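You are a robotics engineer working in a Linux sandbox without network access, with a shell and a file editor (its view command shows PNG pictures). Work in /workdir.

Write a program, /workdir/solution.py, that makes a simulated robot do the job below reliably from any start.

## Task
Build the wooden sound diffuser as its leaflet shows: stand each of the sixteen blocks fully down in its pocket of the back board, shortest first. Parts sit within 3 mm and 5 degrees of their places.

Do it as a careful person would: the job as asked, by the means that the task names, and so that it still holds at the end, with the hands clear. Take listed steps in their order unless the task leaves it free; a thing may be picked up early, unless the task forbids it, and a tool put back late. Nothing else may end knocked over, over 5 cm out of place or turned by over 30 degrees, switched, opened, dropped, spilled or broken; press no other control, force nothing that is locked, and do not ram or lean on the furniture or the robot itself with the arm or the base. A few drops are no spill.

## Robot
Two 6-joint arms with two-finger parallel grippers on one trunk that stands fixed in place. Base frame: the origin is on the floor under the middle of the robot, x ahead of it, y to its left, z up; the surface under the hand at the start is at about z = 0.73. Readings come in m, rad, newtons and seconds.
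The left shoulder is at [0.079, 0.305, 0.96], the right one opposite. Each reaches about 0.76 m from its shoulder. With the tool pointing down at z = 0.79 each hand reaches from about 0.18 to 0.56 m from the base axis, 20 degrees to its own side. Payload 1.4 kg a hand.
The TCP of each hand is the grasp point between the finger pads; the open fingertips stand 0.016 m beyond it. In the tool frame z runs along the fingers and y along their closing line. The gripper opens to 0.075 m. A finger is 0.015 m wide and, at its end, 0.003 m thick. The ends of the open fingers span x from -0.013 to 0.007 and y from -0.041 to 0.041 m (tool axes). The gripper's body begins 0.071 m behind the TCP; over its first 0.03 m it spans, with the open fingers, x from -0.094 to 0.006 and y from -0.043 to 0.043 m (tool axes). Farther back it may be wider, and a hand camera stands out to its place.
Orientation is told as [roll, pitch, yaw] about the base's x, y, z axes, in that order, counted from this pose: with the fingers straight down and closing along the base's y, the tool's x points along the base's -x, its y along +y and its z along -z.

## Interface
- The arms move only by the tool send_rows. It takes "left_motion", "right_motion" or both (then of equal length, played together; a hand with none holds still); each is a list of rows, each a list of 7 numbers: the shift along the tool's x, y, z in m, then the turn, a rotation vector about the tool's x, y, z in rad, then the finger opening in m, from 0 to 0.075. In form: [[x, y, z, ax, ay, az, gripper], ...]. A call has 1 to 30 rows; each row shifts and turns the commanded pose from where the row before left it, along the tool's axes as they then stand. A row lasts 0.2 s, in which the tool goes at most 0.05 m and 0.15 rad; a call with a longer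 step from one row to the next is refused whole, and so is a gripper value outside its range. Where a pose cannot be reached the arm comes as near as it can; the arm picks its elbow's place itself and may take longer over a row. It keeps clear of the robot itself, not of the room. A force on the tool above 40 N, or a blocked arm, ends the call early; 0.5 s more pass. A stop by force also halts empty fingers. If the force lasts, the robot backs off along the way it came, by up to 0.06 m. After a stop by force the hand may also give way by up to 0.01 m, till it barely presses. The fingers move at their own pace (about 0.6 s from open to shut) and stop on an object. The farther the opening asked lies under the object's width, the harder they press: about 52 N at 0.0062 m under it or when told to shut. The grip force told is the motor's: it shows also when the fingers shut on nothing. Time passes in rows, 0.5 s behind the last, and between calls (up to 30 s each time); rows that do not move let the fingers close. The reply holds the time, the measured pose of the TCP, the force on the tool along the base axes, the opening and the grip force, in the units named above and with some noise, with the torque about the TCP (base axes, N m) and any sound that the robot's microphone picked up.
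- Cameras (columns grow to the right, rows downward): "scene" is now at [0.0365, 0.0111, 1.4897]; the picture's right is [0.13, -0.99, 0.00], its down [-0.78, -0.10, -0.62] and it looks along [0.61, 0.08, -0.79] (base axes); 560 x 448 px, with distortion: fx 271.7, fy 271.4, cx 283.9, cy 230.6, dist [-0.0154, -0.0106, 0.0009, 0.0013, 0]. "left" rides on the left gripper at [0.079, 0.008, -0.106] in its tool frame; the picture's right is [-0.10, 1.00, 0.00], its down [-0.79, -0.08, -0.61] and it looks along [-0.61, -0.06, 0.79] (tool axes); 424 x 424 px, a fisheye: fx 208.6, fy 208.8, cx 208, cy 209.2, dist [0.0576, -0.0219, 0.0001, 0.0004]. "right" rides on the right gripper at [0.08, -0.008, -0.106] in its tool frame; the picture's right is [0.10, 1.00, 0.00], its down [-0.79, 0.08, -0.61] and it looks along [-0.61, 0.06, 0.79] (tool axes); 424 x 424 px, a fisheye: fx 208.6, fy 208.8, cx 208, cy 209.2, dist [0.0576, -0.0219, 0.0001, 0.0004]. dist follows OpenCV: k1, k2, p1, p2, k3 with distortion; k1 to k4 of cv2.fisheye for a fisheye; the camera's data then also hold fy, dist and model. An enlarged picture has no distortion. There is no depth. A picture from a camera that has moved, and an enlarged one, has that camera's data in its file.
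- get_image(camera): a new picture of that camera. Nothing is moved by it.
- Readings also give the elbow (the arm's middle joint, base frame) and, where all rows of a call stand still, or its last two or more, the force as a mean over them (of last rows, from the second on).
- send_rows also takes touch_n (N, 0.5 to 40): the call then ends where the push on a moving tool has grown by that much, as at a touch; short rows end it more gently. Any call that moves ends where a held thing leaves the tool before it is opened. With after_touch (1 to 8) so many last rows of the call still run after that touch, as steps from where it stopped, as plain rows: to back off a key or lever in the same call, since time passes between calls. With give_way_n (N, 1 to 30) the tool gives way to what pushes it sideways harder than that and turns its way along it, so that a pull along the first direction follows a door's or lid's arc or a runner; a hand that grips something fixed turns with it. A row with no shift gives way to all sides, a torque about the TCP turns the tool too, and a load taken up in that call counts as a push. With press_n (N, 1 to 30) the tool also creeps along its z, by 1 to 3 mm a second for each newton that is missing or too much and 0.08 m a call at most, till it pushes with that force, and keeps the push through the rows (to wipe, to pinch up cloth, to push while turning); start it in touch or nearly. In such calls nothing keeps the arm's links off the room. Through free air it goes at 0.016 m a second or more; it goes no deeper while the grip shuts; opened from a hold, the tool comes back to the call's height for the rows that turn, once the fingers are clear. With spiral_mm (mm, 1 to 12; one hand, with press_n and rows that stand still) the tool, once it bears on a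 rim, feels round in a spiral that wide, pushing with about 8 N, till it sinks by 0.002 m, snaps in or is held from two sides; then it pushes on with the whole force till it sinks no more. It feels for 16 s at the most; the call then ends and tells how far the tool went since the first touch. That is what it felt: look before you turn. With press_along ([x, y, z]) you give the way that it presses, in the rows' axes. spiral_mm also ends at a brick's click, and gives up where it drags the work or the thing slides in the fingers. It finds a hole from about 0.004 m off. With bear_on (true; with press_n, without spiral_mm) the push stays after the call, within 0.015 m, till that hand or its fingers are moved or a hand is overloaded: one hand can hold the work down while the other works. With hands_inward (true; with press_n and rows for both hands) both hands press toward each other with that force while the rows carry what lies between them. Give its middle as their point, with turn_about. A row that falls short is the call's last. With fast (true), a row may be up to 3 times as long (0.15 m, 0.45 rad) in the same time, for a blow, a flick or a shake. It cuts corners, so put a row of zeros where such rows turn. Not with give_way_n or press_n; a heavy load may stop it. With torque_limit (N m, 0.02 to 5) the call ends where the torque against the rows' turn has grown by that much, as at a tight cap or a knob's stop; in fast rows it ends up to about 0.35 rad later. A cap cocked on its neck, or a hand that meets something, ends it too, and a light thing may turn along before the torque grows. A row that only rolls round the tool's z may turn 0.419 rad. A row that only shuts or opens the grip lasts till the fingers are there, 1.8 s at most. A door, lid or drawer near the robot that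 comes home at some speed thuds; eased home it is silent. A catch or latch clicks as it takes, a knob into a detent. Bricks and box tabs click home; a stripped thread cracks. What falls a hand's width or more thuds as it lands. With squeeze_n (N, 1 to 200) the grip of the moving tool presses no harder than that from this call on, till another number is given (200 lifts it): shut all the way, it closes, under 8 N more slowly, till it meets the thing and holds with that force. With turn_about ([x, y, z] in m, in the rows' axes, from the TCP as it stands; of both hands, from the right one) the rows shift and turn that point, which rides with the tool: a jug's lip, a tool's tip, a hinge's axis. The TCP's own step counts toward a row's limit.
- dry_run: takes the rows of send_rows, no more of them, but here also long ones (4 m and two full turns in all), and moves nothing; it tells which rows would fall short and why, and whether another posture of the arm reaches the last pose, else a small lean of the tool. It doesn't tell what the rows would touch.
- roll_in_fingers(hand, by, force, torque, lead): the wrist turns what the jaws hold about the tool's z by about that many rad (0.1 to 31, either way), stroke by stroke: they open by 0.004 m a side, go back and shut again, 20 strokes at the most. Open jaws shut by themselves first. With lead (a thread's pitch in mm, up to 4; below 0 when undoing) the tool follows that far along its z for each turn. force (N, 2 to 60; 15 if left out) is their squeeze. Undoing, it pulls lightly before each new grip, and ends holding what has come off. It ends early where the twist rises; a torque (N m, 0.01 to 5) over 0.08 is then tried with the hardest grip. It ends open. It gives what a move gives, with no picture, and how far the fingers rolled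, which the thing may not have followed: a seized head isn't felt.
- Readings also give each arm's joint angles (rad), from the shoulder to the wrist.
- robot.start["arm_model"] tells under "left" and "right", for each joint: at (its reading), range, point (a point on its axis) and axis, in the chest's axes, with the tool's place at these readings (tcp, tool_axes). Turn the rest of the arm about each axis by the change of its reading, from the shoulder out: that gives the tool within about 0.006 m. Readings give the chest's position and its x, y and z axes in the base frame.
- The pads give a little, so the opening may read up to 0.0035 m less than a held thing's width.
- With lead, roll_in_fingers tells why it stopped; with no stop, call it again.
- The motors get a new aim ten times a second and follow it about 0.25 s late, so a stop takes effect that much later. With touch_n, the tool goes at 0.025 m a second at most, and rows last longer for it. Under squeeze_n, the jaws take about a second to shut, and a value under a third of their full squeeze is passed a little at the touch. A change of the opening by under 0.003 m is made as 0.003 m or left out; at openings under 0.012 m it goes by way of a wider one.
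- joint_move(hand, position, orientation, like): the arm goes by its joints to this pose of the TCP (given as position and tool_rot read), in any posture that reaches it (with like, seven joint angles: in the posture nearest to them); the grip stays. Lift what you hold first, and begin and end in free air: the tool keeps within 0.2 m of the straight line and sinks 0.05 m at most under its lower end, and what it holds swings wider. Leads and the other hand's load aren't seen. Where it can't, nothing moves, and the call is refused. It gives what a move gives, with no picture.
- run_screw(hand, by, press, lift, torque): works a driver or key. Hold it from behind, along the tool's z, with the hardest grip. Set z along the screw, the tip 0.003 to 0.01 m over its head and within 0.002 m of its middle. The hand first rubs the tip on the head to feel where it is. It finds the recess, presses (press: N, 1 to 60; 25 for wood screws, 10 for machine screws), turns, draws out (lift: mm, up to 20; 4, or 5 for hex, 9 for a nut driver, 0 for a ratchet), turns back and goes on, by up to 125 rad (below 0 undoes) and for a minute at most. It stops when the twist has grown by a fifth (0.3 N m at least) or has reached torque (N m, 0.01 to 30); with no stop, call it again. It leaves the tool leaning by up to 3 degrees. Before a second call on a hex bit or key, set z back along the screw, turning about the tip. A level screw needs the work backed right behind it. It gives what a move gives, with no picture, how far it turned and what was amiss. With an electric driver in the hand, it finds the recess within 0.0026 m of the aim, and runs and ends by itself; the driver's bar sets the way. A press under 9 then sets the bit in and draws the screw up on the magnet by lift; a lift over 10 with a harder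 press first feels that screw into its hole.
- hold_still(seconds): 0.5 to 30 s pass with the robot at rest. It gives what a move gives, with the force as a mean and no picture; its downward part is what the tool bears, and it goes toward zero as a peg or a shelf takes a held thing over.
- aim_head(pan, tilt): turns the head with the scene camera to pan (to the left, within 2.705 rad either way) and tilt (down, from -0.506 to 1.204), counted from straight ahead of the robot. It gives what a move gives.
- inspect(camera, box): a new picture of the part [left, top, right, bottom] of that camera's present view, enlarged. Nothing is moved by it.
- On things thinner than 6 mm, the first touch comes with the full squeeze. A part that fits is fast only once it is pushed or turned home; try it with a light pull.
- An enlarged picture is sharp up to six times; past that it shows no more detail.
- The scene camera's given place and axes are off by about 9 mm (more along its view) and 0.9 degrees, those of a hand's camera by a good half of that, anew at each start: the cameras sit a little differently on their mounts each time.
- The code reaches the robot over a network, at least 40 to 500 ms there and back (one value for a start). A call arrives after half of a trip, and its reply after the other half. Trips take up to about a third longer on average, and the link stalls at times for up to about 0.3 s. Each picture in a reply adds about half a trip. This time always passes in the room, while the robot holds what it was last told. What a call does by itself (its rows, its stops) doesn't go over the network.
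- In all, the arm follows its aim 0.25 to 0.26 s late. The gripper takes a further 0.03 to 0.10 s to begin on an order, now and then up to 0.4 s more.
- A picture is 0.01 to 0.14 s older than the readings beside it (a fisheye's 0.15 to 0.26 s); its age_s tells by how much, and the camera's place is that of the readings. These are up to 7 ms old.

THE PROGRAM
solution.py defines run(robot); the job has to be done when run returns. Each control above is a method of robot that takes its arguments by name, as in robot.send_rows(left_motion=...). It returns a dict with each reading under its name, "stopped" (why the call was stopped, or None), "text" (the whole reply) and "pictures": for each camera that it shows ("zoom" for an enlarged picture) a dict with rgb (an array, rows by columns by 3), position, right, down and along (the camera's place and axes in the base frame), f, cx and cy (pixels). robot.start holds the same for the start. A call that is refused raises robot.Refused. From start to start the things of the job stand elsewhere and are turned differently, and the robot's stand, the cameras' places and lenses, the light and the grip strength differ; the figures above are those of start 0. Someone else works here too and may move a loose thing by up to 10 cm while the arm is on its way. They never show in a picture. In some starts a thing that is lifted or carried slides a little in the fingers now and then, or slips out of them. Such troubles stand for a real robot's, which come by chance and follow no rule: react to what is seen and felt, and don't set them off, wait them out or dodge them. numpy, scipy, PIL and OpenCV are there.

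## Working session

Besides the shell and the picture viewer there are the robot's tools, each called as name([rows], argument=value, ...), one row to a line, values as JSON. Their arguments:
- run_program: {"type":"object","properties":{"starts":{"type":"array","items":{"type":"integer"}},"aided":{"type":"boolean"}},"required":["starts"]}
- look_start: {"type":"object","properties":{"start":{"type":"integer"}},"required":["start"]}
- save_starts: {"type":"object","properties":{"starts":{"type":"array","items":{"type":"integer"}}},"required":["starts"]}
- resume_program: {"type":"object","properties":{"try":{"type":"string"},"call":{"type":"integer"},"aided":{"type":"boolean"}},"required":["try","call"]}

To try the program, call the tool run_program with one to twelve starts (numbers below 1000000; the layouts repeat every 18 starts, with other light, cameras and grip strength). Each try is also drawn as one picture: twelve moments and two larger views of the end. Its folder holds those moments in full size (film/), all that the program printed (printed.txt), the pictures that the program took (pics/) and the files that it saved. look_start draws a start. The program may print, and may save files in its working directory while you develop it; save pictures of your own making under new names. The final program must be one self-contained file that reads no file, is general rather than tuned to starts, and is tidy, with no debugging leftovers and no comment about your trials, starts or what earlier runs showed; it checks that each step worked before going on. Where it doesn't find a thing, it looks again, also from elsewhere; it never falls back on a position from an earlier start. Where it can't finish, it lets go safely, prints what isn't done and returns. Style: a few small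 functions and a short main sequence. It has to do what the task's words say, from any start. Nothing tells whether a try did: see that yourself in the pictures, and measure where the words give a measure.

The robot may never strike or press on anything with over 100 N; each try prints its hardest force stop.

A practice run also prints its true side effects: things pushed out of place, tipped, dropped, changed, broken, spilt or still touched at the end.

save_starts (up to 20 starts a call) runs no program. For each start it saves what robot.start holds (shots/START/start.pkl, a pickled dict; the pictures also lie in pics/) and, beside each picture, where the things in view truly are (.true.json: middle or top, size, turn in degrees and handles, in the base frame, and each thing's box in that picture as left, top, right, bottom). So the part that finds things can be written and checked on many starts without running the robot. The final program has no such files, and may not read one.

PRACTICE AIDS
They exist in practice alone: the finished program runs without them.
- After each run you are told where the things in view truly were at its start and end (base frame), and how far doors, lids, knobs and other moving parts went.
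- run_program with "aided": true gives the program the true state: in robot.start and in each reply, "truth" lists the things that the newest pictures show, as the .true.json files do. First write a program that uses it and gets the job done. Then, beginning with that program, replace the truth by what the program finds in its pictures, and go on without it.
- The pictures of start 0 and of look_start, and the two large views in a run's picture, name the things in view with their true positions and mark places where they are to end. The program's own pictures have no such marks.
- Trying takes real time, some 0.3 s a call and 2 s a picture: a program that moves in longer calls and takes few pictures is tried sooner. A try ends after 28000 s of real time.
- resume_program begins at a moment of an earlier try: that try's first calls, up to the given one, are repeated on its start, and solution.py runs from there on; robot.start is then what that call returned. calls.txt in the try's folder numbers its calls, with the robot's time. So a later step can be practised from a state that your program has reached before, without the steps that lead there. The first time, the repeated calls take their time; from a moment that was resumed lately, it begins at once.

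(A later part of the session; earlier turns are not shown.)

```bash
cd /workdir; cat src/d_world.py src/e_arm.py
```

```text
# ---------------------------------------------------------------- what is known of the table

MARGINS = np.array((0.002, 0.004, 0.006, 0.008, 0.012, 0.016))
FITTINGS = [Box(frame((x, y, TABLE - RIM)), np.array((0.022, 0.022, 0.01)))
            for x, y in grid((-0.113, 0.095), (-0.095, 0.095))]
FITTINGS.append(Box(frame((-0.112, 0, TABLE - RIM)), np.array((0.01, BOARD_HALF, 0.016))))
SEATED_SLACK = (0.001, 0.001, 0.002, 0.01, 0.01, 0.02)


def hull(spots):
    """A map of the cells that lie between these spots."""
    return cv2.fillConvexPoly(np.zeros(MAP_SHAPE, np.uint8), cv2.convexHull(np.c_[cell_of(np.array(spots))[::-1]]), 1)


def clutter_heights(view, world):
    """A height map of the strange things around the kit, from how far their shapes reach up in the picture."""
    red, yellow, light = (tint - usual for tint, usual in zip(tints(view.rgb), tints(WOOD)))
    odd = ((yellow < -0.17 - 0.25 * np.maximum(light, 0)) | (red - 0.55 * yellow > 0.25)).astype(np.uint8)
    scale = view.scale(world.board[:3, 3])
    odd = cv2.morphologyEx(odd, cv2.MORPH_CLOSE, disc(0.004 * scale))
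    small = view.blank(cv2.morphologyEx(odd, cv2.MORPH_TOPHAT, disc(0.035 * scale)), grown(world.boxes(), 0.004))
    small = cv2.dilate(cv2.erode(small, disc(0.004 * scale)), disc(0.007 * scale))
    cells = grid(*(MAP_CORNER[i] + CELL * np.arange(MAP_SHAPE[i]) for i in range(2)), [TABLE])
    heights, gaps = np.zeros(len(cells), np.float32), np.zeros(len(cells))
    for rise in np.arange(0, 0.14, 0.005):
        pixels = view.pixels(cells + (0, 0, rise))
        filled = (view.sample(small, pixels) > 0) | (view.sample(odd, pixels) * heights > 0.03)
        gaps += 0.005 * ~filled
        heights[filled & (gaps < 0.036)] = rise
    kit = hull([block.pose[:2, 3] for block in world.loose] + [world.board[:2, 3], (0.1, -0.3), (0.1, 0.3)])
    return TABLE + heights.reshape(MAP_SHAPE) * (cv2.dilate(kit, disc(0.035 / CELL)) == 0)


class World:
    """The board, the leaflet and the blocks, in a frame in which the board lies level."""

    def __init__(self, board, leaflet):
        self.board, self.leaflet = board, leaflet
        self.slab = Box(board @ frame((0, 0, -0.0145)), np.array((BOARD_HALF, BOARD_HALF, 0.014)))
        self.loose, self.lost, self.seated, self.trusted, self.pattern = [], [], {}, set(), None
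        self.area = board[:2, 3, None] + (-0.4, 0.4)  # where blocks are sought
        self.field, self.sought = None, None  # where blocks may be set down; what was last sought in vain
        self.ground = stamp(np.full(MAP_SHAPE, TABLE, np.float32),
                            [self.slab, leaflet] + [Box(board @ box.pose, box.half) for box in FITTINGS])
        self.ground[cell_of(apply(board, POCKETS[:, None] + grid(*[np.linspace(-0.02, 0.02, 31)] * 2, [0])))] \
            = RIM - POCKET_DEPTH

    def blocks(self, but=None):
        return [block for block in [*self.seated.values(), *self.loose] if block is not but]

    def boxes(self, but=None):
        return [self.slab, self.leaflet, ROBOT_PLATE] + self.blocks(but)

    def point(self, offset):
        return self.board[:3, 3] + offset

    def forget(self, block):
        self.loose = [other for other in self.loose if other is not block]

    def lose(self, block):
        dbg("LOST", NAMES[block.kind], block.pose[:3, 3])  #DBG
        self.forget(block)
        self.lost.append(block)

    def phantoms(self):
        """Things that were twice taken for a block and were none."""
        return [one for one, other in itertools.combinations(self.lost, 2) if norm((one.pose - other.pose)[:, 3]) < 0.02]

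    def lacking(self):
        """How many blocks of each kind are not accounted for."""
        return {kind: count for kind in (3, 2, 1, 0) if (count := 4 - sum(b.kind == kind for b in self.blocks())) > 0}

    def vacant(self, kind):
        return [pocket for pocket in range(16) if self.pattern[pocket] == kind and pocket not in self.seated]

    def seat(self, pocket):
        """The block that belongs in a pocket, as it stands there."""
        kind = self.pattern[pocket]
        return make_block(kind, self.board @ frame(POCKETS[pocket] + (0, 0, HEIGHTS[kind] / 2 - POCKET_DEPTH)))

    def relief(self, but=None):
        return stamp(self.ground.copy(), self.blocks(but))

    def terrain(self, but=None):
        """Height maps of all that stands on the table, widened by each of the margins."""
        relief = self.relief(but)
        return np.array([cv2.dilate(relief, disc(margin / CELL + 0.5)) for margin in MARGINS])

    def landmarks(self, view, hiding):
        """The known edges that should be in view, and their signs."""
        rims = apply(self.board, RIM_EDGES)
        shown = view.shows(rims, self.boxes()[1:] + hiding).all(1)
        edges = np.concatenate([rims[shown]] + [apply(block.pose, outline(view, block, self.boxes(block) + hiding))
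                                                for block in self.blocks()])
        return edges, np.r_[RIM_SIGNS[shown], np.zeros(len(edges) - shown.sum())]

    def follow(self, view, blocks, hiding, within=0):
        """Fits those of these blocks anew that are in view and off by so much. Gives the ones that seem to be gone."""
        gone = []
        for block in list(blocks):
            boxes = self.boxes(block) + hiding
            if len(outline(view, block, boxes)) < 18:
                continue
            again, least = refit(view, block, boxes), 0.42
            if again.score < least:
                again, least = refit_widely(view, block, boxes), 0.67
            if not is_flat(block):
                again = settle(view, again.block, boxes, self.relief(block))
            if again.shown > 0.55 and again.score < least:
                dbg("doubt", NAMES[block.kind], block.pose[:3, 3], "%.2f %.2f" % again[1:])  #DBG
                gone.append(block)
            elif again.shown > 0.55 and apart(again.block, block) > within:
                self.forget(block)
                self.loose.append(again.block)
        return gone

    def verdict(self, view, pocket, hiding):
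        """1 if the picture shows the right block fully down in a pocket, -1 if it shows that it isn't, else 0."""
        seat = self.seated.get(pocket) or self.seat(pocket)
        seen = refit(view, seat, self.boxes(seat) + hiding, SEATED_SLACK)
        tops = [apply(block.pose, block.half * (0, 0, 1)) for block in (seat, seen.block)]
        shift = norm(view.pixels(tops[0]) - view.pixels(tops[1])) / view.scale(tops[0])
        _LAST.setdefault("review", []).append("%d:%.2f/%.2f/%.1f" % (pocket, seen.score, seen.shown, shift * 1e3))  #DBG
        if seen.shown < 0.4:
            return 0
        return 1 if seen.score > 0.6 and shift < 0.003 else -1 if seen.score < 0.4 or shift > 0.0045 else 0

    def search(self, view, hiding, stances=UPRIGHT):
        """Looks for missing blocks that rest flat on the table."""
        for kind, count in self.lacking().items():
            boxes = self.boxes() + self.phantoms() + hiding
            self.loose += [found.block for found in search_flat(view, kind, stances, self.area, boxes, count)]

    def admit(self, block):
        """Takes in a block that was found, as loose unless it stands in a pocket of its kind."""
        dbg("FOUND", NAMES[block.kind], block.pose[:3, 3], block.pose[2, :3])  #DBG
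        for pocket in self.vacant(block.kind):
            if norm((block.pose - self.seat(pocket).pose)[:3, 3]) < 0.005 and abs(block.pose[2, 2]) > 0.997:
                self.seated[pocket] = self.seat(pocket)
                return
        self.loose.append(block)

    def search_fallen(self, camera, view, hiding, before=None):
        """Looks for missing blocks in any pose, with a close-up of each suspect spot."""
        for kind in [kind for kind, count in self.lacking().items() for _ in range(count)]:
            relief, boxes, fits = self.relief(), self.boxes() + self.phantoms() + hiding, []
            for spot in suspects(view, kind, self.area, boxes[1:], relief, before):
                close = camera.close_up(spot)
                fits += [fit for fit in search_tumbled(close, kind, spot, boxes, relief)
                         if convincing(fit, self.blocks() + self.phantoms(), 0.004)]
                dbg("suspect", NAMES[kind], spot, [round(fit.score, 2) for fit in fits])  #DBG
                if any(fit.score > 0.8 for fit in fits):
                    break
            if fits:
                self.admit(max(fits, key=lambda fit: fit.score).block)
                show(close, self)  #DBG


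# ---------------------------------------------------------------- the arms

LINKS = np.array([(0, 0, 0), (0.02, 0, 0), (0, 0, 0.264), (0.245, 0, 0.06), (0, 0, -0.074), (0, 0, 0)])
AXES = np.eye(3)[[2, 1, 1, 1, 0, 2]]
TOOL = frame((-0.044, 0, -0.1663)) @ DOWN
LIMITS = np.array([(-1.7, -1.53, -0.95, -3.1, -1.53, -2.05), (1.7, 2.05, 1.48, -0.035, 1.53, 2.05)])
FRICTION = np.array((0.008, 0.017, 0.014, 0.010, 0.009, 0.010))
WRIST_LEAD = np.array((0, 0, 0, 0.55, 0.55, 0.55))
APPROACH, SHOULDER = np.array((0, 0, 0, -1, 1, 1)), np.eye(6)[1]
FINGER = np.array([(0.016, -0.009, 0.003), (0.002, -0.018, 0.005), (-0.016, -0.033, 0.010),
                   (-0.030, -0.053, 0.018), (-0.045, -0.080, 0.032), (-0.070, -0.097, 0.036)])  # z, back, thickness
FINGER_LINES = np.array([[(6, 0, 15.5), (-4.5, 0, 15.5)], [(-4.5, 0, 15.5), (-16, 0, 3.5)],
                         [(-16, 0, 3.5), (-23, 0, -6)], [(7, 6.3, -7), (7, 2.6, 13.5)],
                         [(7, 11, -21), (7, 6.3, -7)]]) / 1000
PALM = Box(frame((-0.044, 0, -0.085)), np.array((0.052, 0.045, 0.025)))


def pointing(point, yaw, lean):
    """A tool pose that points down, leaning forward by so many degrees."""
    return frame(point, (0, 0, np.radians(yaw))) @ frame(turn=(0, -np.radians(lean), 0)) @ DOWN


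@functools.lru_cache(64)
def hand_points(gap):
    """Points all over the fingers, the palm and the camera, in the tool's frame."""
    z = np.r_[np.arange(0.016, -0.03, -0.005), np.arange(-0.034, -0.071, -0.009)]
    back, thick = (np.interp(-z, -FINGER[:, 0], FINGER[:, i]) for i in (1, 2))
    fingers = [np.c_[0.0075 + share * (back - 0.0075), side * (gap / 2 + face * thick), z]
               for side, face, share in grid((-1, 1), (0, 1), np.linspace(0, 1, 5))]
    palm = apply(PALM.pose, grid(np.linspace(-1, 1, 6), np.linspace(-1, 1, 5), (-1, 1)) * PALM.half)
    camera = grid(np.linspace(0.072, 0.106, 3), np.linspace(-0.024, 0.024, 4), (-0.109, -0.141))
    stalk = grid((0.02, 0.037, 0.055), (-0.015, 0.015), [-0.12])
    return np.concatenate([*fingers, palm, camera, stalk])


def hand_boxes(pose, gap):
    """Boxes that hold the fingers and the palm: what hides the table from the hand's camera."""
    boxes = [Box(frame(((back + 0.008) / 2, side * (gap + thick) / 2, (front + z) / 2)),
                 np.array((0.008 - back, thick + 0.001, front - z)) / 2)
             for (front, _, _), (z, back, thick) in zip(FINGER, FINGER[1:]) for side in (-1, 1)]
    return [Box(pose @ box.pose, box.half) for box in boxes + [PALM]]


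class Arm(Camera):
    """One arm. Its joints' offsets are learnt from pictures and their friction from readings."""

    def __init__(self, robot, name):
        super().__init__(robot, name)
        self.side = 1 if name == "left" else -1
        self.root = np.array((0.06, 0.3 * self.side, 0.96))
        self.home = pointing((0.27, 0.45, 1.0), 20, 0) if name == "left" else pointing((0.25, -0.52, 1.0), -30, 0)
        self.errors, self.doubt = np.zeros(9), np.diag(np.r_[[0.025] * 6, [0.015] * 3] ** 2)
        self.bias, self.friction = np.zeros(6), FRICTION
        self.read(robot.start)
        self.aims, self.adrift, self.opening, self.held = self.angles, False, 0.075, None
        self.mount = inv(self.pose) @ View(self.lens).pose
        self.failures = []  # tool poses at which something went wrong

    def forward(self, angles):
        pose = frame(self.root)
        for i in range(6):
            pose = pose @ frame(LINKS[i], np.multiply.outer(angles[..., i], AXES[i]))
        return pose @ TOOL

    def inverse(self, poses, least_elbow=-np.pi):
        wrist = poses @ inv(TOOL)
        x, y, z = np.moveaxis(wrist[..., :3, 3] - self.root, -1, 0)
        swing = np.arctan2(y, x)
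        turn = yawed(-swing) @ wrist
        pitch = np.arctan2(turn[..., 0, 2], turn[..., 2, 2])
        out, up = np.hypot(x, y) - 0.02 + 0.074 * np.sin(pitch), z + 0.074 * np.cos(pitch)
        upper, fore = norm(LINKS[2]), norm(LINKS[3])
        kink = np.arctan2(LINKS[3, 0], LINKS[3, 2])
        bend = np.arccos(np.clip((out ** 2 + up ** 2 - upper ** 2 - fore ** 2) / (2 * upper * fore), -1, 1))
        bend = np.maximum(bend, least_elbow + kink)
        shoulder = np.arctan2(out, up) - np.arctan2(fore * np.sin(bend), upper + fore * np.cos(bend))
        elbow = bend - kink
        return np.stack([swing, shoulder, elbow, pitch - shoulder - elbow,
                         -np.arcsin(turn[..., 1, 2].clip(-1, 1)), np.arctan2(turn[..., 1, 0], turn[..., 1, 1])], -1)

    def pose_at(self, angles):
        """Where the tool truly is at these readings."""
        return frame(self.errors[6:]) @ self.forward(angles + self.errors[:6])

    def angles_for(self, poses, least_elbow=-np.pi):
        return self.inverse(frame(-self.errors[6:]) @ poses, least_elbow + self.errors[2]) - self.errors[:6]

    @property
    def pose(self):
        return self.pose_at(self.angles)

    @property
    def eye(self):
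        return self.pose @ self.mount

    def rates(self, point):
        """How a point that rides with the tool shifts and turns as each joint turns."""
        moves = self.pose_at(self.angles + 1e-5 * np.eye(6)) @ inv(self.pose)
        return np.array([np.r_[apply(move, point) - point, twist(move)[3:]] for move in moves]).T / 1e-5

    def learn(self, pose):
        """Takes in where a picture has shown the tool to be."""
        self.doubt += np.diag(np.r_[[0.004] * 6, [0.0005] * 3] ** 2)
        for _ in range(2):
            rates = np.c_[self.rates(self.pose[:3, 3]), np.eye(6, 3)]
            miss = np.r_[(pose - self.pose)[:3, 3], twist(pose @ inv(self.pose))[3:]]
            noise = np.diag(np.repeat((1e-4, 5e-4), 3) ** 2)
            gain = self.doubt @ rates.T @ inv(rates @ self.doubt @ rates.T + noise)
            self.errors += gain @ miss
        self.doubt -= gain @ rates @ self.doubt

    def read(self, reply):
        turn = Rotation.from_euler("xyz", reply[self.name + "_tool_rot"]).as_rotvec()
        self.angles = self.inverse(frame(reply[self.name + "_position"], turn) @ DOWN)
        self.gap, self.joints = reply[self.name + "_finger_gap"], reply[self.name + "_joint angles"]
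        _T[0], self.reply = reply["time"], reply  #DBG

    def rows(self, aims):
        """Rows that take the commanded pose through these joint angles."""
        rows, start = [], self.forward(self.aims)
        for goal in self.forward(np.array(aims)):
            step = twist(inv(start) @ goal)
            for left in range(int(max(norm(step[:3]) / 0.049, norm(step[3:]) / 0.148)) + 1, 0, -1):
                step = twist(inv(start) @ goal) / left
                start = start @ frame(step[:3], step[3:])
                rows.append([*map(float, step), float(self.opening)])
        return rows

    def send(self, aims):
        rows, self.aims = self.rows(aims), aims[-1]
        dropped = spill(self, rows)  #DBG
        for first in range(0, len(rows), 30):
            reply = self.robot.send_rows(**{self.name + "_motion": rows[first:first + 30]})
            self.read(reply)
            if "short" in reply["text"]: dbg("SHORT", [l for l in reply["text"].splitlines() if "short" in l][0][:200])  #DBG
            self.adrift |= "out of reach" in reply["text"]
            if reply["stopped"]:
                self.aims = self.angles + self.bias
                self.reset()
                raise Mishap(reply["stopped"])
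        if dropped: raise Mishap("test drop")  #DBG

    def reset(self):
        """Makes the commanded pose known again after a call that ended early or fell short."""
        self.adrift, pose = False, self.forward(self.aims)
        turn = Rotation.from_matrix((pose @ DOWN)[:3, :3]).as_euler("xyz")
        before = self.pose  #DBG
        self.read(self.robot.joint_move(hand=self.name, position=pose[:3, 3].tolist(), orientation=turn.tolist(),
                                        like=[float(angle) for angle in self.joints]))
        dbg("RESET", deg(twist(inv(before) @ self.pose)).round(1))  #DBG

    def drive(self, path, rest):
        """Goes through joint angles, a row for each, leading each joint by what its friction holds it back."""
        moves = np.diff([self.angles, *path], axis=0)
        senses = np.sign(moves) * (abs(moves) > 1e-4)
        aims = path + self.bias + self.friction * senses + WRIST_LEAD * np.r_[moves[1:], np.zeros((1, 6))]
        self.send([*aims] + [aims[-1]] * rest)
        if VERBOSE: dbg("drive", self.name, len(aims), "err mm", (self.pose - self.pose_at(path[-1]))[:3, 3] * 1e3, "mrad", (self.angles - path[-1]) * 1e3, "sense", senses[-1], "lag", (aims[-1] - self.angles) * 1e3)  #DBG
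        return senses[-1], path[-1] - self.angles

    def follow(self, corners, speed, rest=2):
        """Goes through these joint angles at an even speed."""
        corners = np.array([self.angles, *corners])
        poses = self.forward(corners)
        steps = np.array([twist(step) for step in inv(poses[:-1]) @ poses[1:]])
        way = np.r_[0, np.cumsum(np.maximum(norm(steps[:, :3], axis=1), 0.3 * norm(steps[:, 3:], axis=1)) + 1e-9)]
        marks = np.r_[min(way[-1] / 9, 0.001), np.linspace(0, way[-1], int(way[-1] / (0.2 * speed)) + 2)[1:]]
        senses, miss = self.drive(np.array([np.interp(marks, way, joint) for joint in corners.T]).T, rest)
        if rest and abs(miss).max() < 0.025:
            lesson = 0.2 * miss.clip(-0.006, 0.006) * abs(senses)
            self.bias += lesson
            self.friction = np.clip(self.friction + senses * lesson, FRICTION / 2, FRICTION * 1.7)

    def holds(self):
        return bool(self.held) and WIDTH - 0.003 < self.gap < 2 * abs(self.held.pose[1, :3]) @ self.held.half + 0.002

    def reach(self, poses):
        return np.clip(self.angles_for(poses, LIMITS[0, 2] + 0.02), LIMITS[0] + 0.02, LIMITS[1] - 0.02)

    def slide(self, pose, speed, rest=2):
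        """Goes to a pose along a straight line."""
        start, shares = self.pose, np.linspace(0, 1, 7)[1:, None]
        step = twist(inv(start) @ pose) * shares
        self.follow(self.reach(start @ frame(step[:, :3], step[:, 3:])), speed, rest)

    def trim(self, miss, within):
        """Clears a miss in x, y and yaw by the wrist alone. Joints stick, so each try backs off and comes again."""
        aims = self.angles + self.bias
        aims += (self.aims - aims) * (0.5, 1, 0.5, 0, 0, 0) + self.friction * APPROACH
        stroke = APPROACH * (2 * FRICTION + 0.013)
        for attempt in range(8):
            error, point = miss()
            if VERBOSE: dbg("trim miss", error * 1e3)  #DBG
            if norm(error * (1, 1, 0.03)) < within * (1 + attempt / 5):
                break
            turns = np.linalg.solve(self.rates(point)[[0, 1, 5], 3:], error).clip(-0.06, 0.06)
            aims[3:] += turns * (1 if attempt < 2 else 0.7)
            self.send([aims + share * stroke for share in (-1, -1, -1, 0.45, -0.3, -0.3, -0.3)])
        dbg("trim", attempt, miss()[0] * 1e3)  #DBG

    def grip(self, opening):
        self.opening = opening
        self.drive([self.angles], 4)

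    def boxes(self, held=True):
        """The hand and what it holds."""
        load = [Box(self.pose @ self.held.pose, self.held.half + 0.002)] if self.held and held else []
        return hand_boxes(self.pose, self.gap) + load
```

```bash
cd /workdir; cat src/f_plan.py src/g_look.py
```

```text
# ---------------------------------------------------------------- planning

Move = namedtuple("Move", "cost arm block grasp width goal pocket")
TURNS = frame(turn=Rotation.create_group("O").as_rotvec())
SAME_STANCE = TURNS[abs(TURNS[:, 2, 2]) > 0.9]
LEANS = np.radians([-50, -45, -40, -35, -25, -15, -5, 3, 10, 15, 20, 25, 30, 35, 40, 45, 50, 55])
FINGERS = hand_points(WIDTH)[:, 2] > -0.059
DIAGONAL, COMFORT = 0.055, 4.2


def grasps(block, width):
    """Tool poses at which the fingers hold a block from above, by two faces or two edges, and a cost for each."""
    poses, costs = [], []
    turns = TURNS if width == WIDTH else yawed(np.pi / 4) @ SAME_STANCE
    for turn in turns[(block.pose @ turns)[:, 2, 2] > 0.55]:
        half = abs(turn[:3, :3].T) @ block.half
        shifts = (0.02 - half[0], 0, half[0] - 0.02) if half[0] > half[1] + 0.001 else [0]
        for lean, depth, shift in grid(LEANS, (0.014, 0.024) if abs(2 * half[1] - width) < 0.002 else (), shifts):
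            pad = half[2] - depth + 0.008 * (np.cos(lean) + abs(np.sin(lean)))
            poses.append(turn @ frame((shift, 0, pad), (0, -lean, 0)) @ DOWN @ frame((0, 0, -0.008)))
            costs.append(3 * (lean - 0.2) ** 2 + 0.004 / depth + 10 * abs(shift) + 2 * (width != WIDTH))
    poses = np.reshape(poses, (-1, 4, 4))
    clear = ~inside(apply(poses, hand_points(width)[~FINGERS]), Box(np.eye(4), block.half + 0.008)).any(1)
    return poses[clear], np.array(costs)[clear]


def spare(angles):
    """How far the joints are from their limits."""
    return np.minimum(angles - LIMITS[0], LIMITS[1] - angles).min(-1)


def body_shortfall(arm, angles):
    """How far the hand would have to rise to be clear of the robot's plate and shoulder, as read and in truth."""
    poses = arm.forward(np.array([angles, angles + arm.errors[:6]]))
    x, y, z = np.moveaxis(apply(poses, hand_points(DIAGONAL)), -1, 0)
    plate = x < PLATE_EDGE + np.where(z > PLATE_UNDERSIDE, 0.004, -0.02)
    return (np.where(np.hypot(x - arm.root[0], y - arm.root[1]) < 0.045, 1.0, PLATE_TOP * plate) - z).max((0, -1))


def backed(poses, rise):
    """Where the hand comes down from: higher up in the plane of its fingers, and clear of the robot's plate."""
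    way = np.multiply.outer(np.clip(15 * (0.22 - poses[..., 0, 3]), 0, 0.6), (1, 0, 0)) + (0, 0, 1)
    way -= (way * poses[..., :3, 1]).sum(-1, keepdims=True) * poses[..., :3, 1]
    return frame(rise * way / way[..., 2:]) @ poses


def room(poses, terrain, width, part=slice(None)):
    """The widest margin that the hand, or a part of it, keeps from everything with its fingers opened by as much."""
    margins, free = np.zeros(len(poses)), np.arange(len(poses))
    for margin, heights in zip(MARGINS, terrain):
        hand = hand_points(min(width + 2 * margin, 0.075))[part]
        free = free[shortfall(apply(poses[free], hand), heights) < -0.002 - margin / 8]
        margins[free] = margin
    return margins


def blind(arm, poses):
    """Whether the robot's plate hides each pose's place from the hand's camera on the way down."""
    eyes, spots = (backed(poses, 0.035) @ arm.mount)[:, :3, 3], poses[:, :3, 3]
    share = np.clip((eyes[:, 2] - PLATE_TOP) / (eyes[:, 2] - spots[:, 2]), 0, 1)
    return eyes[:, 0] + share * (spots[:, 0] - eyes[:, 0]) < PLATE_EDGE + 0.005


def effort(arm, poses, terrain, width, rise=0.07):
    """A cost for coming down to each pose from so high; endless where the arm can't."""
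    costs = np.full(len(poses), np.inf)
    able = np.nonzero(poses[:, 2, 2] < -0.5)[0]
    if len(able):
        angles = arm.angles_for(np.array([backed(poses[able], share * rise) for share in (0, 0.4, 1)]))
        slack = spare(angles).min(0)
        near = (slack > 0.04) & (poses[able, 0, 3] < 0.34)
        if near.any():
            slack[near] *= body_shortfall(arm, angles[:, near]).max(0) < 0
        able, slack = able[slack > 0.04], slack[slack > 0.04]
    if len(able):
        with np.errstate(divide="ignore"):
            costs[able] = (0.008 / room(poses[able], terrain, width)) ** 2 + 0.03 / slack + 6 * blind(arm, poses[able])
    for failure in arm.failures:
        costs += 1.5 * (norm((poses - failure)[:, :3] * (1, 1, 1, 15), axis=(1, 2)) < 0.4)
    return costs


def easiest(arm, block, holds, width, taking, goal, terrain):
    """The best of these holds for bringing a block to a goal, any way round."""
    ends = goal @ SAME_STANCE
    poses = (ends[:, None] @ holds).reshape(-1, 4, 4)
    costs = effort(arm, poses, terrain, width, max(0.07, 0.02 + HEIGHTS[block.kind])).reshape(len(ends), -1) + taking
    end, hold = np.unravel_index(costs.argmin(), costs.shape)
    return Move(costs.min(), arm, block, holds[hold], width, ends[end], None)


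def moves(arms, world, block, goals, width=WIDTH):
    """For each goal the easiest way to bring the block there with one grip."""
    best = [Move(np.inf, None, block, None, width, goal, None) for goal in goals]
    terrain, (holds, base) = world.terrain(block), grasps(block, width)
    for arm in arms:
        taking = base + effort(arm, block.pose @ holds, terrain, width)
        able = np.isfinite(taking)
        for i, goal in enumerate(goals if able.any() else ()):
            if taking.min() < best[i].cost:
                move = easiest(arm, block, holds[able], width, taking[able], goal, terrain)
                best[i] = move if move.cost < best[i].cost else best[i]
    return best


def placements(arms, world, blocks):
    """A move into a pocket for each of these blocks of one kind, with the pockets shared out for the best."""
    others = stamp(world.ground.copy(), [b for b in world.loose if all(b is not block for block in blocks)])
    pockets = [pocket for pocket in world.vacant(blocks[0].kind)
               if shortfall(apply(world.board, POCKETS[pocket] + BLOCK_SHELL * (0.021, 0.021, 0)), others) < 0.002]
    table = [moves(arms, world, block, [world.seat(pocket).pose for pocket in pockets]) for block in blocks]
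    costs = np.array([[min(move.cost, 99) for move in row] for row in table])
    return [table[i][j]._replace(pocket=pockets[j]) for i, j in zip(*linear_sum_assignment(costs))]


def free_places(world, block, stances):
    """Poses in which a block could be set down on the table, at the most open spots."""
    empty = np.uint8(world.relief(block) < TABLE + 0.003)
    clearance = CELL * cv2.distanceTransform(empty, cv2.DIST_L2, 5) * world.field
    rule_out(clearance, block.pose, 0.025)
    places = []
    while len(places) < 10 and clearance.max() > norm((stances[0, :2, :3] * block.half).sum(1)) + 0.006:
        spot = frame((*MAP_CORNER + CELL * np.array(np.unravel_index(clearance.argmax(), MAP_SHAPE)), 0))
        rule_out(clearance, spot, 0.05)
        places.append([on_table(block._replace(pose=spot @ stance)).pose for stance in stances])
    return places


def relays(arms, world, block, stances, width=WIDTH):
    """For each free spot the easiest way to set the block down there, the best first."""
    goals = [pose for place in free_places(world, block, stances) for pose in place]
    options = moves(arms, world, block, goals, width)
    spots = [options[first:first + len(stances)] for first in range(0, len(options), len(stances))]
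    return sorted((move for move in (min(spot, key=cost_of) for spot in spots) if move.arm), key=cost_of)


def cost_of(move):
    return move.cost


def imagined(world, move):
    """The world as it would be after a block was set down."""
    after = copy.copy(world)
    after.forget(move.block)
    after.loose.append(move.block._replace(pose=move.goal))
    return after


def set_aside(arms, world, block):
    """Ways to stand a block on a free spot, or else to lay it down where it can be stood up afterward."""
    options = relays(arms, world, block, UPRIGHT[::3])
    if not options or options[0].cost > COMFORT:
        options = sorted(options + relays(arms, world, block, UPRIGHT[::3], DIAGONAL), key=cost_of)
    if options:
        return options
    for move in relays(arms, world, block, LYING[::3]):
        after = imagined(world, move)
        upright = [on_table(block._replace(pose=frame(move.goal[:3, 3]) @ stance)).pose for stance in UPRIGHT[::3]]
        standing = min(map(cost_of, moves(arms, after, after.loose[-1], upright)))
        options.append(move._replace(cost=move.cost + min(standing, 20)))
    return sorted(options, key=cost_of)


def nearest_rest(arm, world):
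    """The handiest way to set down the block that a hand holds, upright if possible."""
    block, terrain = arm.held._replace(pose=arm.pose @ arm.held.pose), world.terrain()
    places = free_places(world, block, UPRIGHT[::3]) + free_places(world, block, LYING[::3])
    move = min((easiest(arm, block, inv(arm.held.pose)[None], round(arm.gap, 3),
                        5 * norm((goal - block.pose)[:2, 3]) - 4 * abs(goal[2, 2]), goal, terrain)
                for place in places for goal in place), key=cost_of, default=None)
    if move is None or move.cost == np.inf:
        raise Mishap("there is no free place for the block")
    return move


def in_the_way(arms, world, block):
    """What the best grip on a block costs, with the clearing of its way, and the loose blocks to be cleared."""
    bare, others = copy.copy(world), [other for other in world.loose if other is not block]
    bare.loose, best = [], (np.inf, [])
    maps = [stamp(np.zeros(MAP_SHAPE), grown([other], MARGINS[3])) for other in others]
    for width in (WIDTH, DIAGONAL):
        holds, costs = grasps(block, width)
        costs += np.min([effort(arm, block.pose @ holds, bare.terrain(), width) for arm in arms], axis=0)
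        points = apply(block.pose @ holds, hand_points(width + 2 * MARGINS[3]))
        met = np.reshape([shortfall(points, heights) > 0 for heights in maps], (len(maps), len(holds)))
        costs += 2.5 * met.sum(0)
        if costs.min(initial=np.inf) < best[0]:
            best = costs.min(), list(itertools.compress(others, met[:, costs.argmin()]))
    return best


def detours(arms, world, due):
    """Ways to set a due block or one that is in the way down elsewhere, costed with what is left to do then."""
    queue = list(due)
    for rank, block in enumerate(queue):
        options, is_due = set_aside(arms, world, block), rank < len(due)
        if is_due or not options or options[0].cost > COMFORT:
            queue += [other for other in in_the_way(arms, world, block)[1] if all(other is not b for b in queue)]
        for move in options if is_due else options[:4]:
            after = imagined(world, move)
            left = [other for other in after.loose if other.kind == due[0].kind]
            later = min(map(cost_of, placements(arms, after, left)), default=np.inf)
            if later > COMFORT:
                later = min(later, (12 if is_due else 3) + min(in_the_way(arms, after, other)[0] for other in left))
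            yield move._replace(cost=move.cost + later)


def next_move(arms, world, patience):
    """Fallen blocks go first, then the shortest ones, by way of the table if need be. None if nothing can go."""
    kind = min(kind for kind in range(4) if world.vacant(kind))
    for block in sorted((block for block in world.loose if not is_flat(block)), key=lambda block: -block.pose[2, 3]):
        options = [move for move in placements(arms, world, [block]) if block.kind == kind and move.cost < COMFORT]
        options = options or set_aside(arms, world, block)
        if options:
            return min(options, key=cost_of)
    due = [block for block in world.loose if block.kind == kind]
    options = [move for move in placements(arms, world, due) if move.arm] if due else []
    if not options or patience and min(map(cost_of, options)) > COMFORT:
        options += detours(arms, world, due)
    return min(options, key=cost_of, default=None)


# ---------------------------------------------------------------- getting about

CLEARANCE, CRUISE = 0.015, 0.85


def travel(arm, world, goal):
    """Crosses to a pose or above it. A held block stays low, so that it can't fall far, and climbs where it must."""
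    if arm.adrift:
        arm.reset()
    heights, points = world.terrain()[-1], hand_points(max(arm.gap, arm.opening))
    if arm.held:
        points = np.r_[points, apply(arm.held.pose, BLOCK_SHELL * arm.held.half)]

    def lack(angles, heights):
        return np.maximum(shortfall(apply(arm.pose_at(angles), points), heights), body_shortfall(arm, angles) - 0.008)

    line = np.linspace(arm.angles, arm.reach(goal), 41)
    poses, floor = arm.pose_at(line), heights if arm.held else np.maximum(heights, CRUISE - CLEARANCE)
    way = np.r_[0, np.cumsum(norm(np.diff(apply(poses, points), axis=0), axis=2).max(1))]
    lifts, path = np.zeros(len(line)), line
    for _ in range(8):
        needed = lack(path, floor) + CLEARANCE
        if needed.max() < 0.002:
            break
        lifts = (lifts + np.maximum(needed, 0) - abs(way - way[:, None])).max(1)
        path = arm.reach(raised(poses, lifts))
    if lack(path, heights).max() > -CLEARANCE / 2:
        raise Mishap("there is no free way for the hand")
    dbg("travel", arm.name, "lifts", lifts[::10] * 1e3, "tries", _, "lack %.1f" % (1e3 * lack(path, heights).max()))  #DBG
    if lifts[0] > 0.002:
        arm.slide(arm.pose_at(path[0]), 0.06, 0)
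    arm.follow(path[1:], 0.1 if arm.held else 0.2)


def park(arms, world):
    for arm in arms:
        if norm((arm.pose - arm.home)[:3, 3]) > 0.08:
            travel(arm, world, arm.home)


# ---------------------------------------------------------------- looking

WIDE_LOOK, BOARD_LOOK = ((0.03, -0.04, 0.02), 150), ((0, 0, 0.03), 55)
CLOSE_LOOKS = (((0.03, 0.12, 0.015), 105), ((0.03, -0.17, 0.015), 105))
SWEEPS = (((0.3, 0.16, 0.94), -70, 0), ((0.26, 0.3, 0.94), -30, 0), ((0.45, 0.14, 0.94), -20, 15),
          ((0.45, 0.3, 0.94), 0, 15), ((0.36, 0.32, 0.96), 50, 5))


def look(arm, world, target, size, spread=0.015, needed=True):
    """A picture from the hand, set right by what is known to be in it. The arm learns from it where it is."""
    view = arm.picture(target, size)
    before, view.score = arm.pose, 0  #DBG
    known = view.register(*world.landmarks(view, arm.boxes()), target, spread)
    dbg("look", arm.name, "score %.2f" % view.score, "fix", deg(twist(inv(before) @ view.pose @ inv(arm.mount))).round(1))  #DBG
    show(view, world, arm)  #DBG
    if known:
        arm.learn(view.pose @ inv(arm.mount))
    elif needed:
        raise Mishap("the hand's camera does not show what was expected")
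    return view


def locate_board(head):
    """Finds the board with the head's camera and sets that camera's pose and colours right by it."""
    head.gains = 1
    board = find_board(head.picture((0.43, -0.03, RIM), 130), (0.42, -0.02), 0.2, np.radians(np.arange(-44, 45, 4)))
    if board is not None:
        view = head.picture(board[:3, 3], 55)
        board = find_board(view, board[:2, 3], 0.01, [twist(board)[5]])
    if board is None:
        raise Mishap("the board is not to be seen")
    head.gains, eye = balance(view, board), head.eye[:3, 3]
    view.rgb *= head.gains
    board = label_in_front(view, board)
    level = frame(eye + (board[:3, 3] - eye) * (RIM - eye[2]) / (board[2, 3] - eye[2])) @ yawed(twist(board)[5])
    dbg("board", deg(twist(board)), deg(twist(level)), head.gains)  #DBG
    head.eye = level @ inv(board) @ head.eye
    return level


def discover(head):
    """Finds the board, the leaflet and its pattern, the blocks and what else stands near."""
    board = locate_board(head)
    view = head.picture(board[:3, 3] + (0.3, 0, 0.1), 90)
    leaflet = find_leaflet(view, board)
    if leaflet is None:
        raise Mishap("the leaflet is not to be seen")
    world = World(board, leaflet)
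    for offset, size in (*CLOSE_LOOKS, WIDE_LOOK):
        wide = head.picture(world.point(offset), size)
        world.search(wide, [])
    world.pattern = read_map(view, leaflet, world.blocks())
    world.ground = np.maximum(world.ground, clutter_heights(wide, world))
    spots = np.array([board[:2, 3]] + [block.pose[:2, 3] for block in world.loose])
    world.field, world.area = hull(spots), np.c_[spots.min(0) - 0.12, spots.max(0) + 0.12]
    dbg("discovered", len(world.loose), world.pattern)  #DBG
    show(wide, world)  #DBG
    return world


def calibrate(arm, world):
    """Finds from a look at the board where the fingers are in the hand's camera and where the hand truly is."""
    for yaw, lean, rise in ((40, 15, 0.17), (25, 20, 0.19), (55, 10, 0.18)):
        travel(arm, world, pointing(world.point((0.02, 0, rise)), -yaw * arm.side, lean))
        view = arm.picture(apply(arm.pose, np.array((0, 0, 0.06))), 125)
        lines, shifts = pieces(FINGER_LINES + (0, arm.gap / 2, 0), 4), np.arange(-0.02, 0.021, 0.002)
        fingers, score = view.locate(np.r_[lines, lines * (1, -1, 1)], arm.pose @ frame(grid(shifts, shifts, shifts)),
                                     np.repeat((0.006, 0.001), 3), 0.003)
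        board = find_board(view, world.board[:2, 3], 0.06, np.linspace(-0.1, 0.1, 5) + twist(world.board)[5])
        dbg("calibrate", arm.name, score, deg(twist(inv(arm.pose) @ fingers)), board is not None and deg(twist(inv(world.board) @ board)))  #DBG
        if score > 0.7 and board is not None:
            arm.mount, arm.gains = inv(fingers) @ view.pose, arm.gains * balance(view, board)
            arm.learn(world.board @ inv(board) @ fingers)
            look(arm, world, world.point(0), 125)
            if not world.pattern:
                view = look(arm, world, world.point((0.2, -0.1, 0.02)), 120, needed=False)
                world.pattern = read_map(view, world.leaflet, world.blocks() + arm.boxes())
            return park([arm], world)
    raise Mishap(f"the {arm.name} hand's camera does not find the board")


def sweep(arms, world):
    """Looks for missing blocks with the hands' cameras, where the head's can't see."""
    for ((x, y, z), yaw, lean), arm in itertools.product(SWEEPS, arms):
        if world.lacking():
            park([other for other in arms if other is not arm], world)
            travel(arm, world, pointing((x, y * arm.side + world.board[1, 3], z), yaw * arm.side, lean))
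            view = look(arm, world, apply(arm.pose, np.array((-0.05, 0, 0.17))), 165, needed=False)
            for stances in (UPRIGHT, LYING):
                world.search(view, arm.boxes(), stances)
            world.search_fallen(arm, view, arm.boxes())
            dbg("swept", arm.name, x, y, world.lacking())  #DBG
    park(arms, world)


def has_left(head, world, wide, block):
    """Whether a block that the wide picture doubts is gone: the picture has changed there and a close-up agrees."""
    skin = apply(block.pose, BLOCK_SKIN * block.half)
    change = wide.sample(wide.change(head.before), wide.pixels(skin)).mean() if head.before else 1
    return change > 0.3 and world.follow(head.close_up(block.pose[:3, 3]), [block], [])


def review(head, arms, world):
    """Checks the pockets. Where the head's camera doubts a seated block, a hand's camera decides."""
    view = head.picture(world.point(BOARD_LOOK[0]), BOARD_LOOK[1])
    for pocket in set(range(16)) - world.trusted:
        seat, verdict = world.seat(pocket), world.verdict(view, pocket, [])
        if pocket not in world.seated and verdict > 0 and seat.kind in world.lacking():
            world.seated[pocket] = seat
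        elif pocket in world.seated and verdict < 0:
            arm, spot = arms[int(POCKETS[pocket, 1] < 0)], seat.pose[:3, 3]
            travel(arm, world, pointing((spot[0] + 0.02, spot[1], RIM + 0.14), -20 * arm.side, 10))
            if world.verdict(look(arm, world, spot, 110), pocket, arm.boxes()) < 0:
                del world.seated[pocket]
            dbg("DOUBTED", pocket, pocket in world.seated, _LAST["review"][-2:])  #DBG
            park(arms, world)
    world.trusted = set(world.seated)


def survey(head, arms, world):
    """Brings what is known up to date, and looks ever harder for blocks that are not where they were."""
    wide = head.picture(world.point(WIDE_LOOK[0]), WIDE_LOOK[1])
    for block in world.follow(wide, world.loose, [], 0.004):
        if has_left(head, world, wide, block):
            world.lose(block)
    if world.lacking() or set(world.seated) - world.trusted:
        review(head, arms, world)
        dbg("review", [item for item in _LAST.pop("review", []) if int(item.split(":")[0]) in world.seated])  #DBG
    if world.lacking() and world.lacking() != world.sought:
        for view in [head.picture(world.point(offset), size) for offset, size in CLOSE_LOOKS] + [wide]:
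            for stances in (UPRIGHT, LYING):
                world.search(view, [], stances)
        world.search_fallen(head, wide, [], head.before)
        sweep(arms, world)
        world.sought = world.lacking()
    if not world.lacking():
        head.before = wide
    dbg("survey", len(world.seated), len(world.loose), world.lacking(), audit(world))  #DBG
    show(wide, world)  #DBG
```

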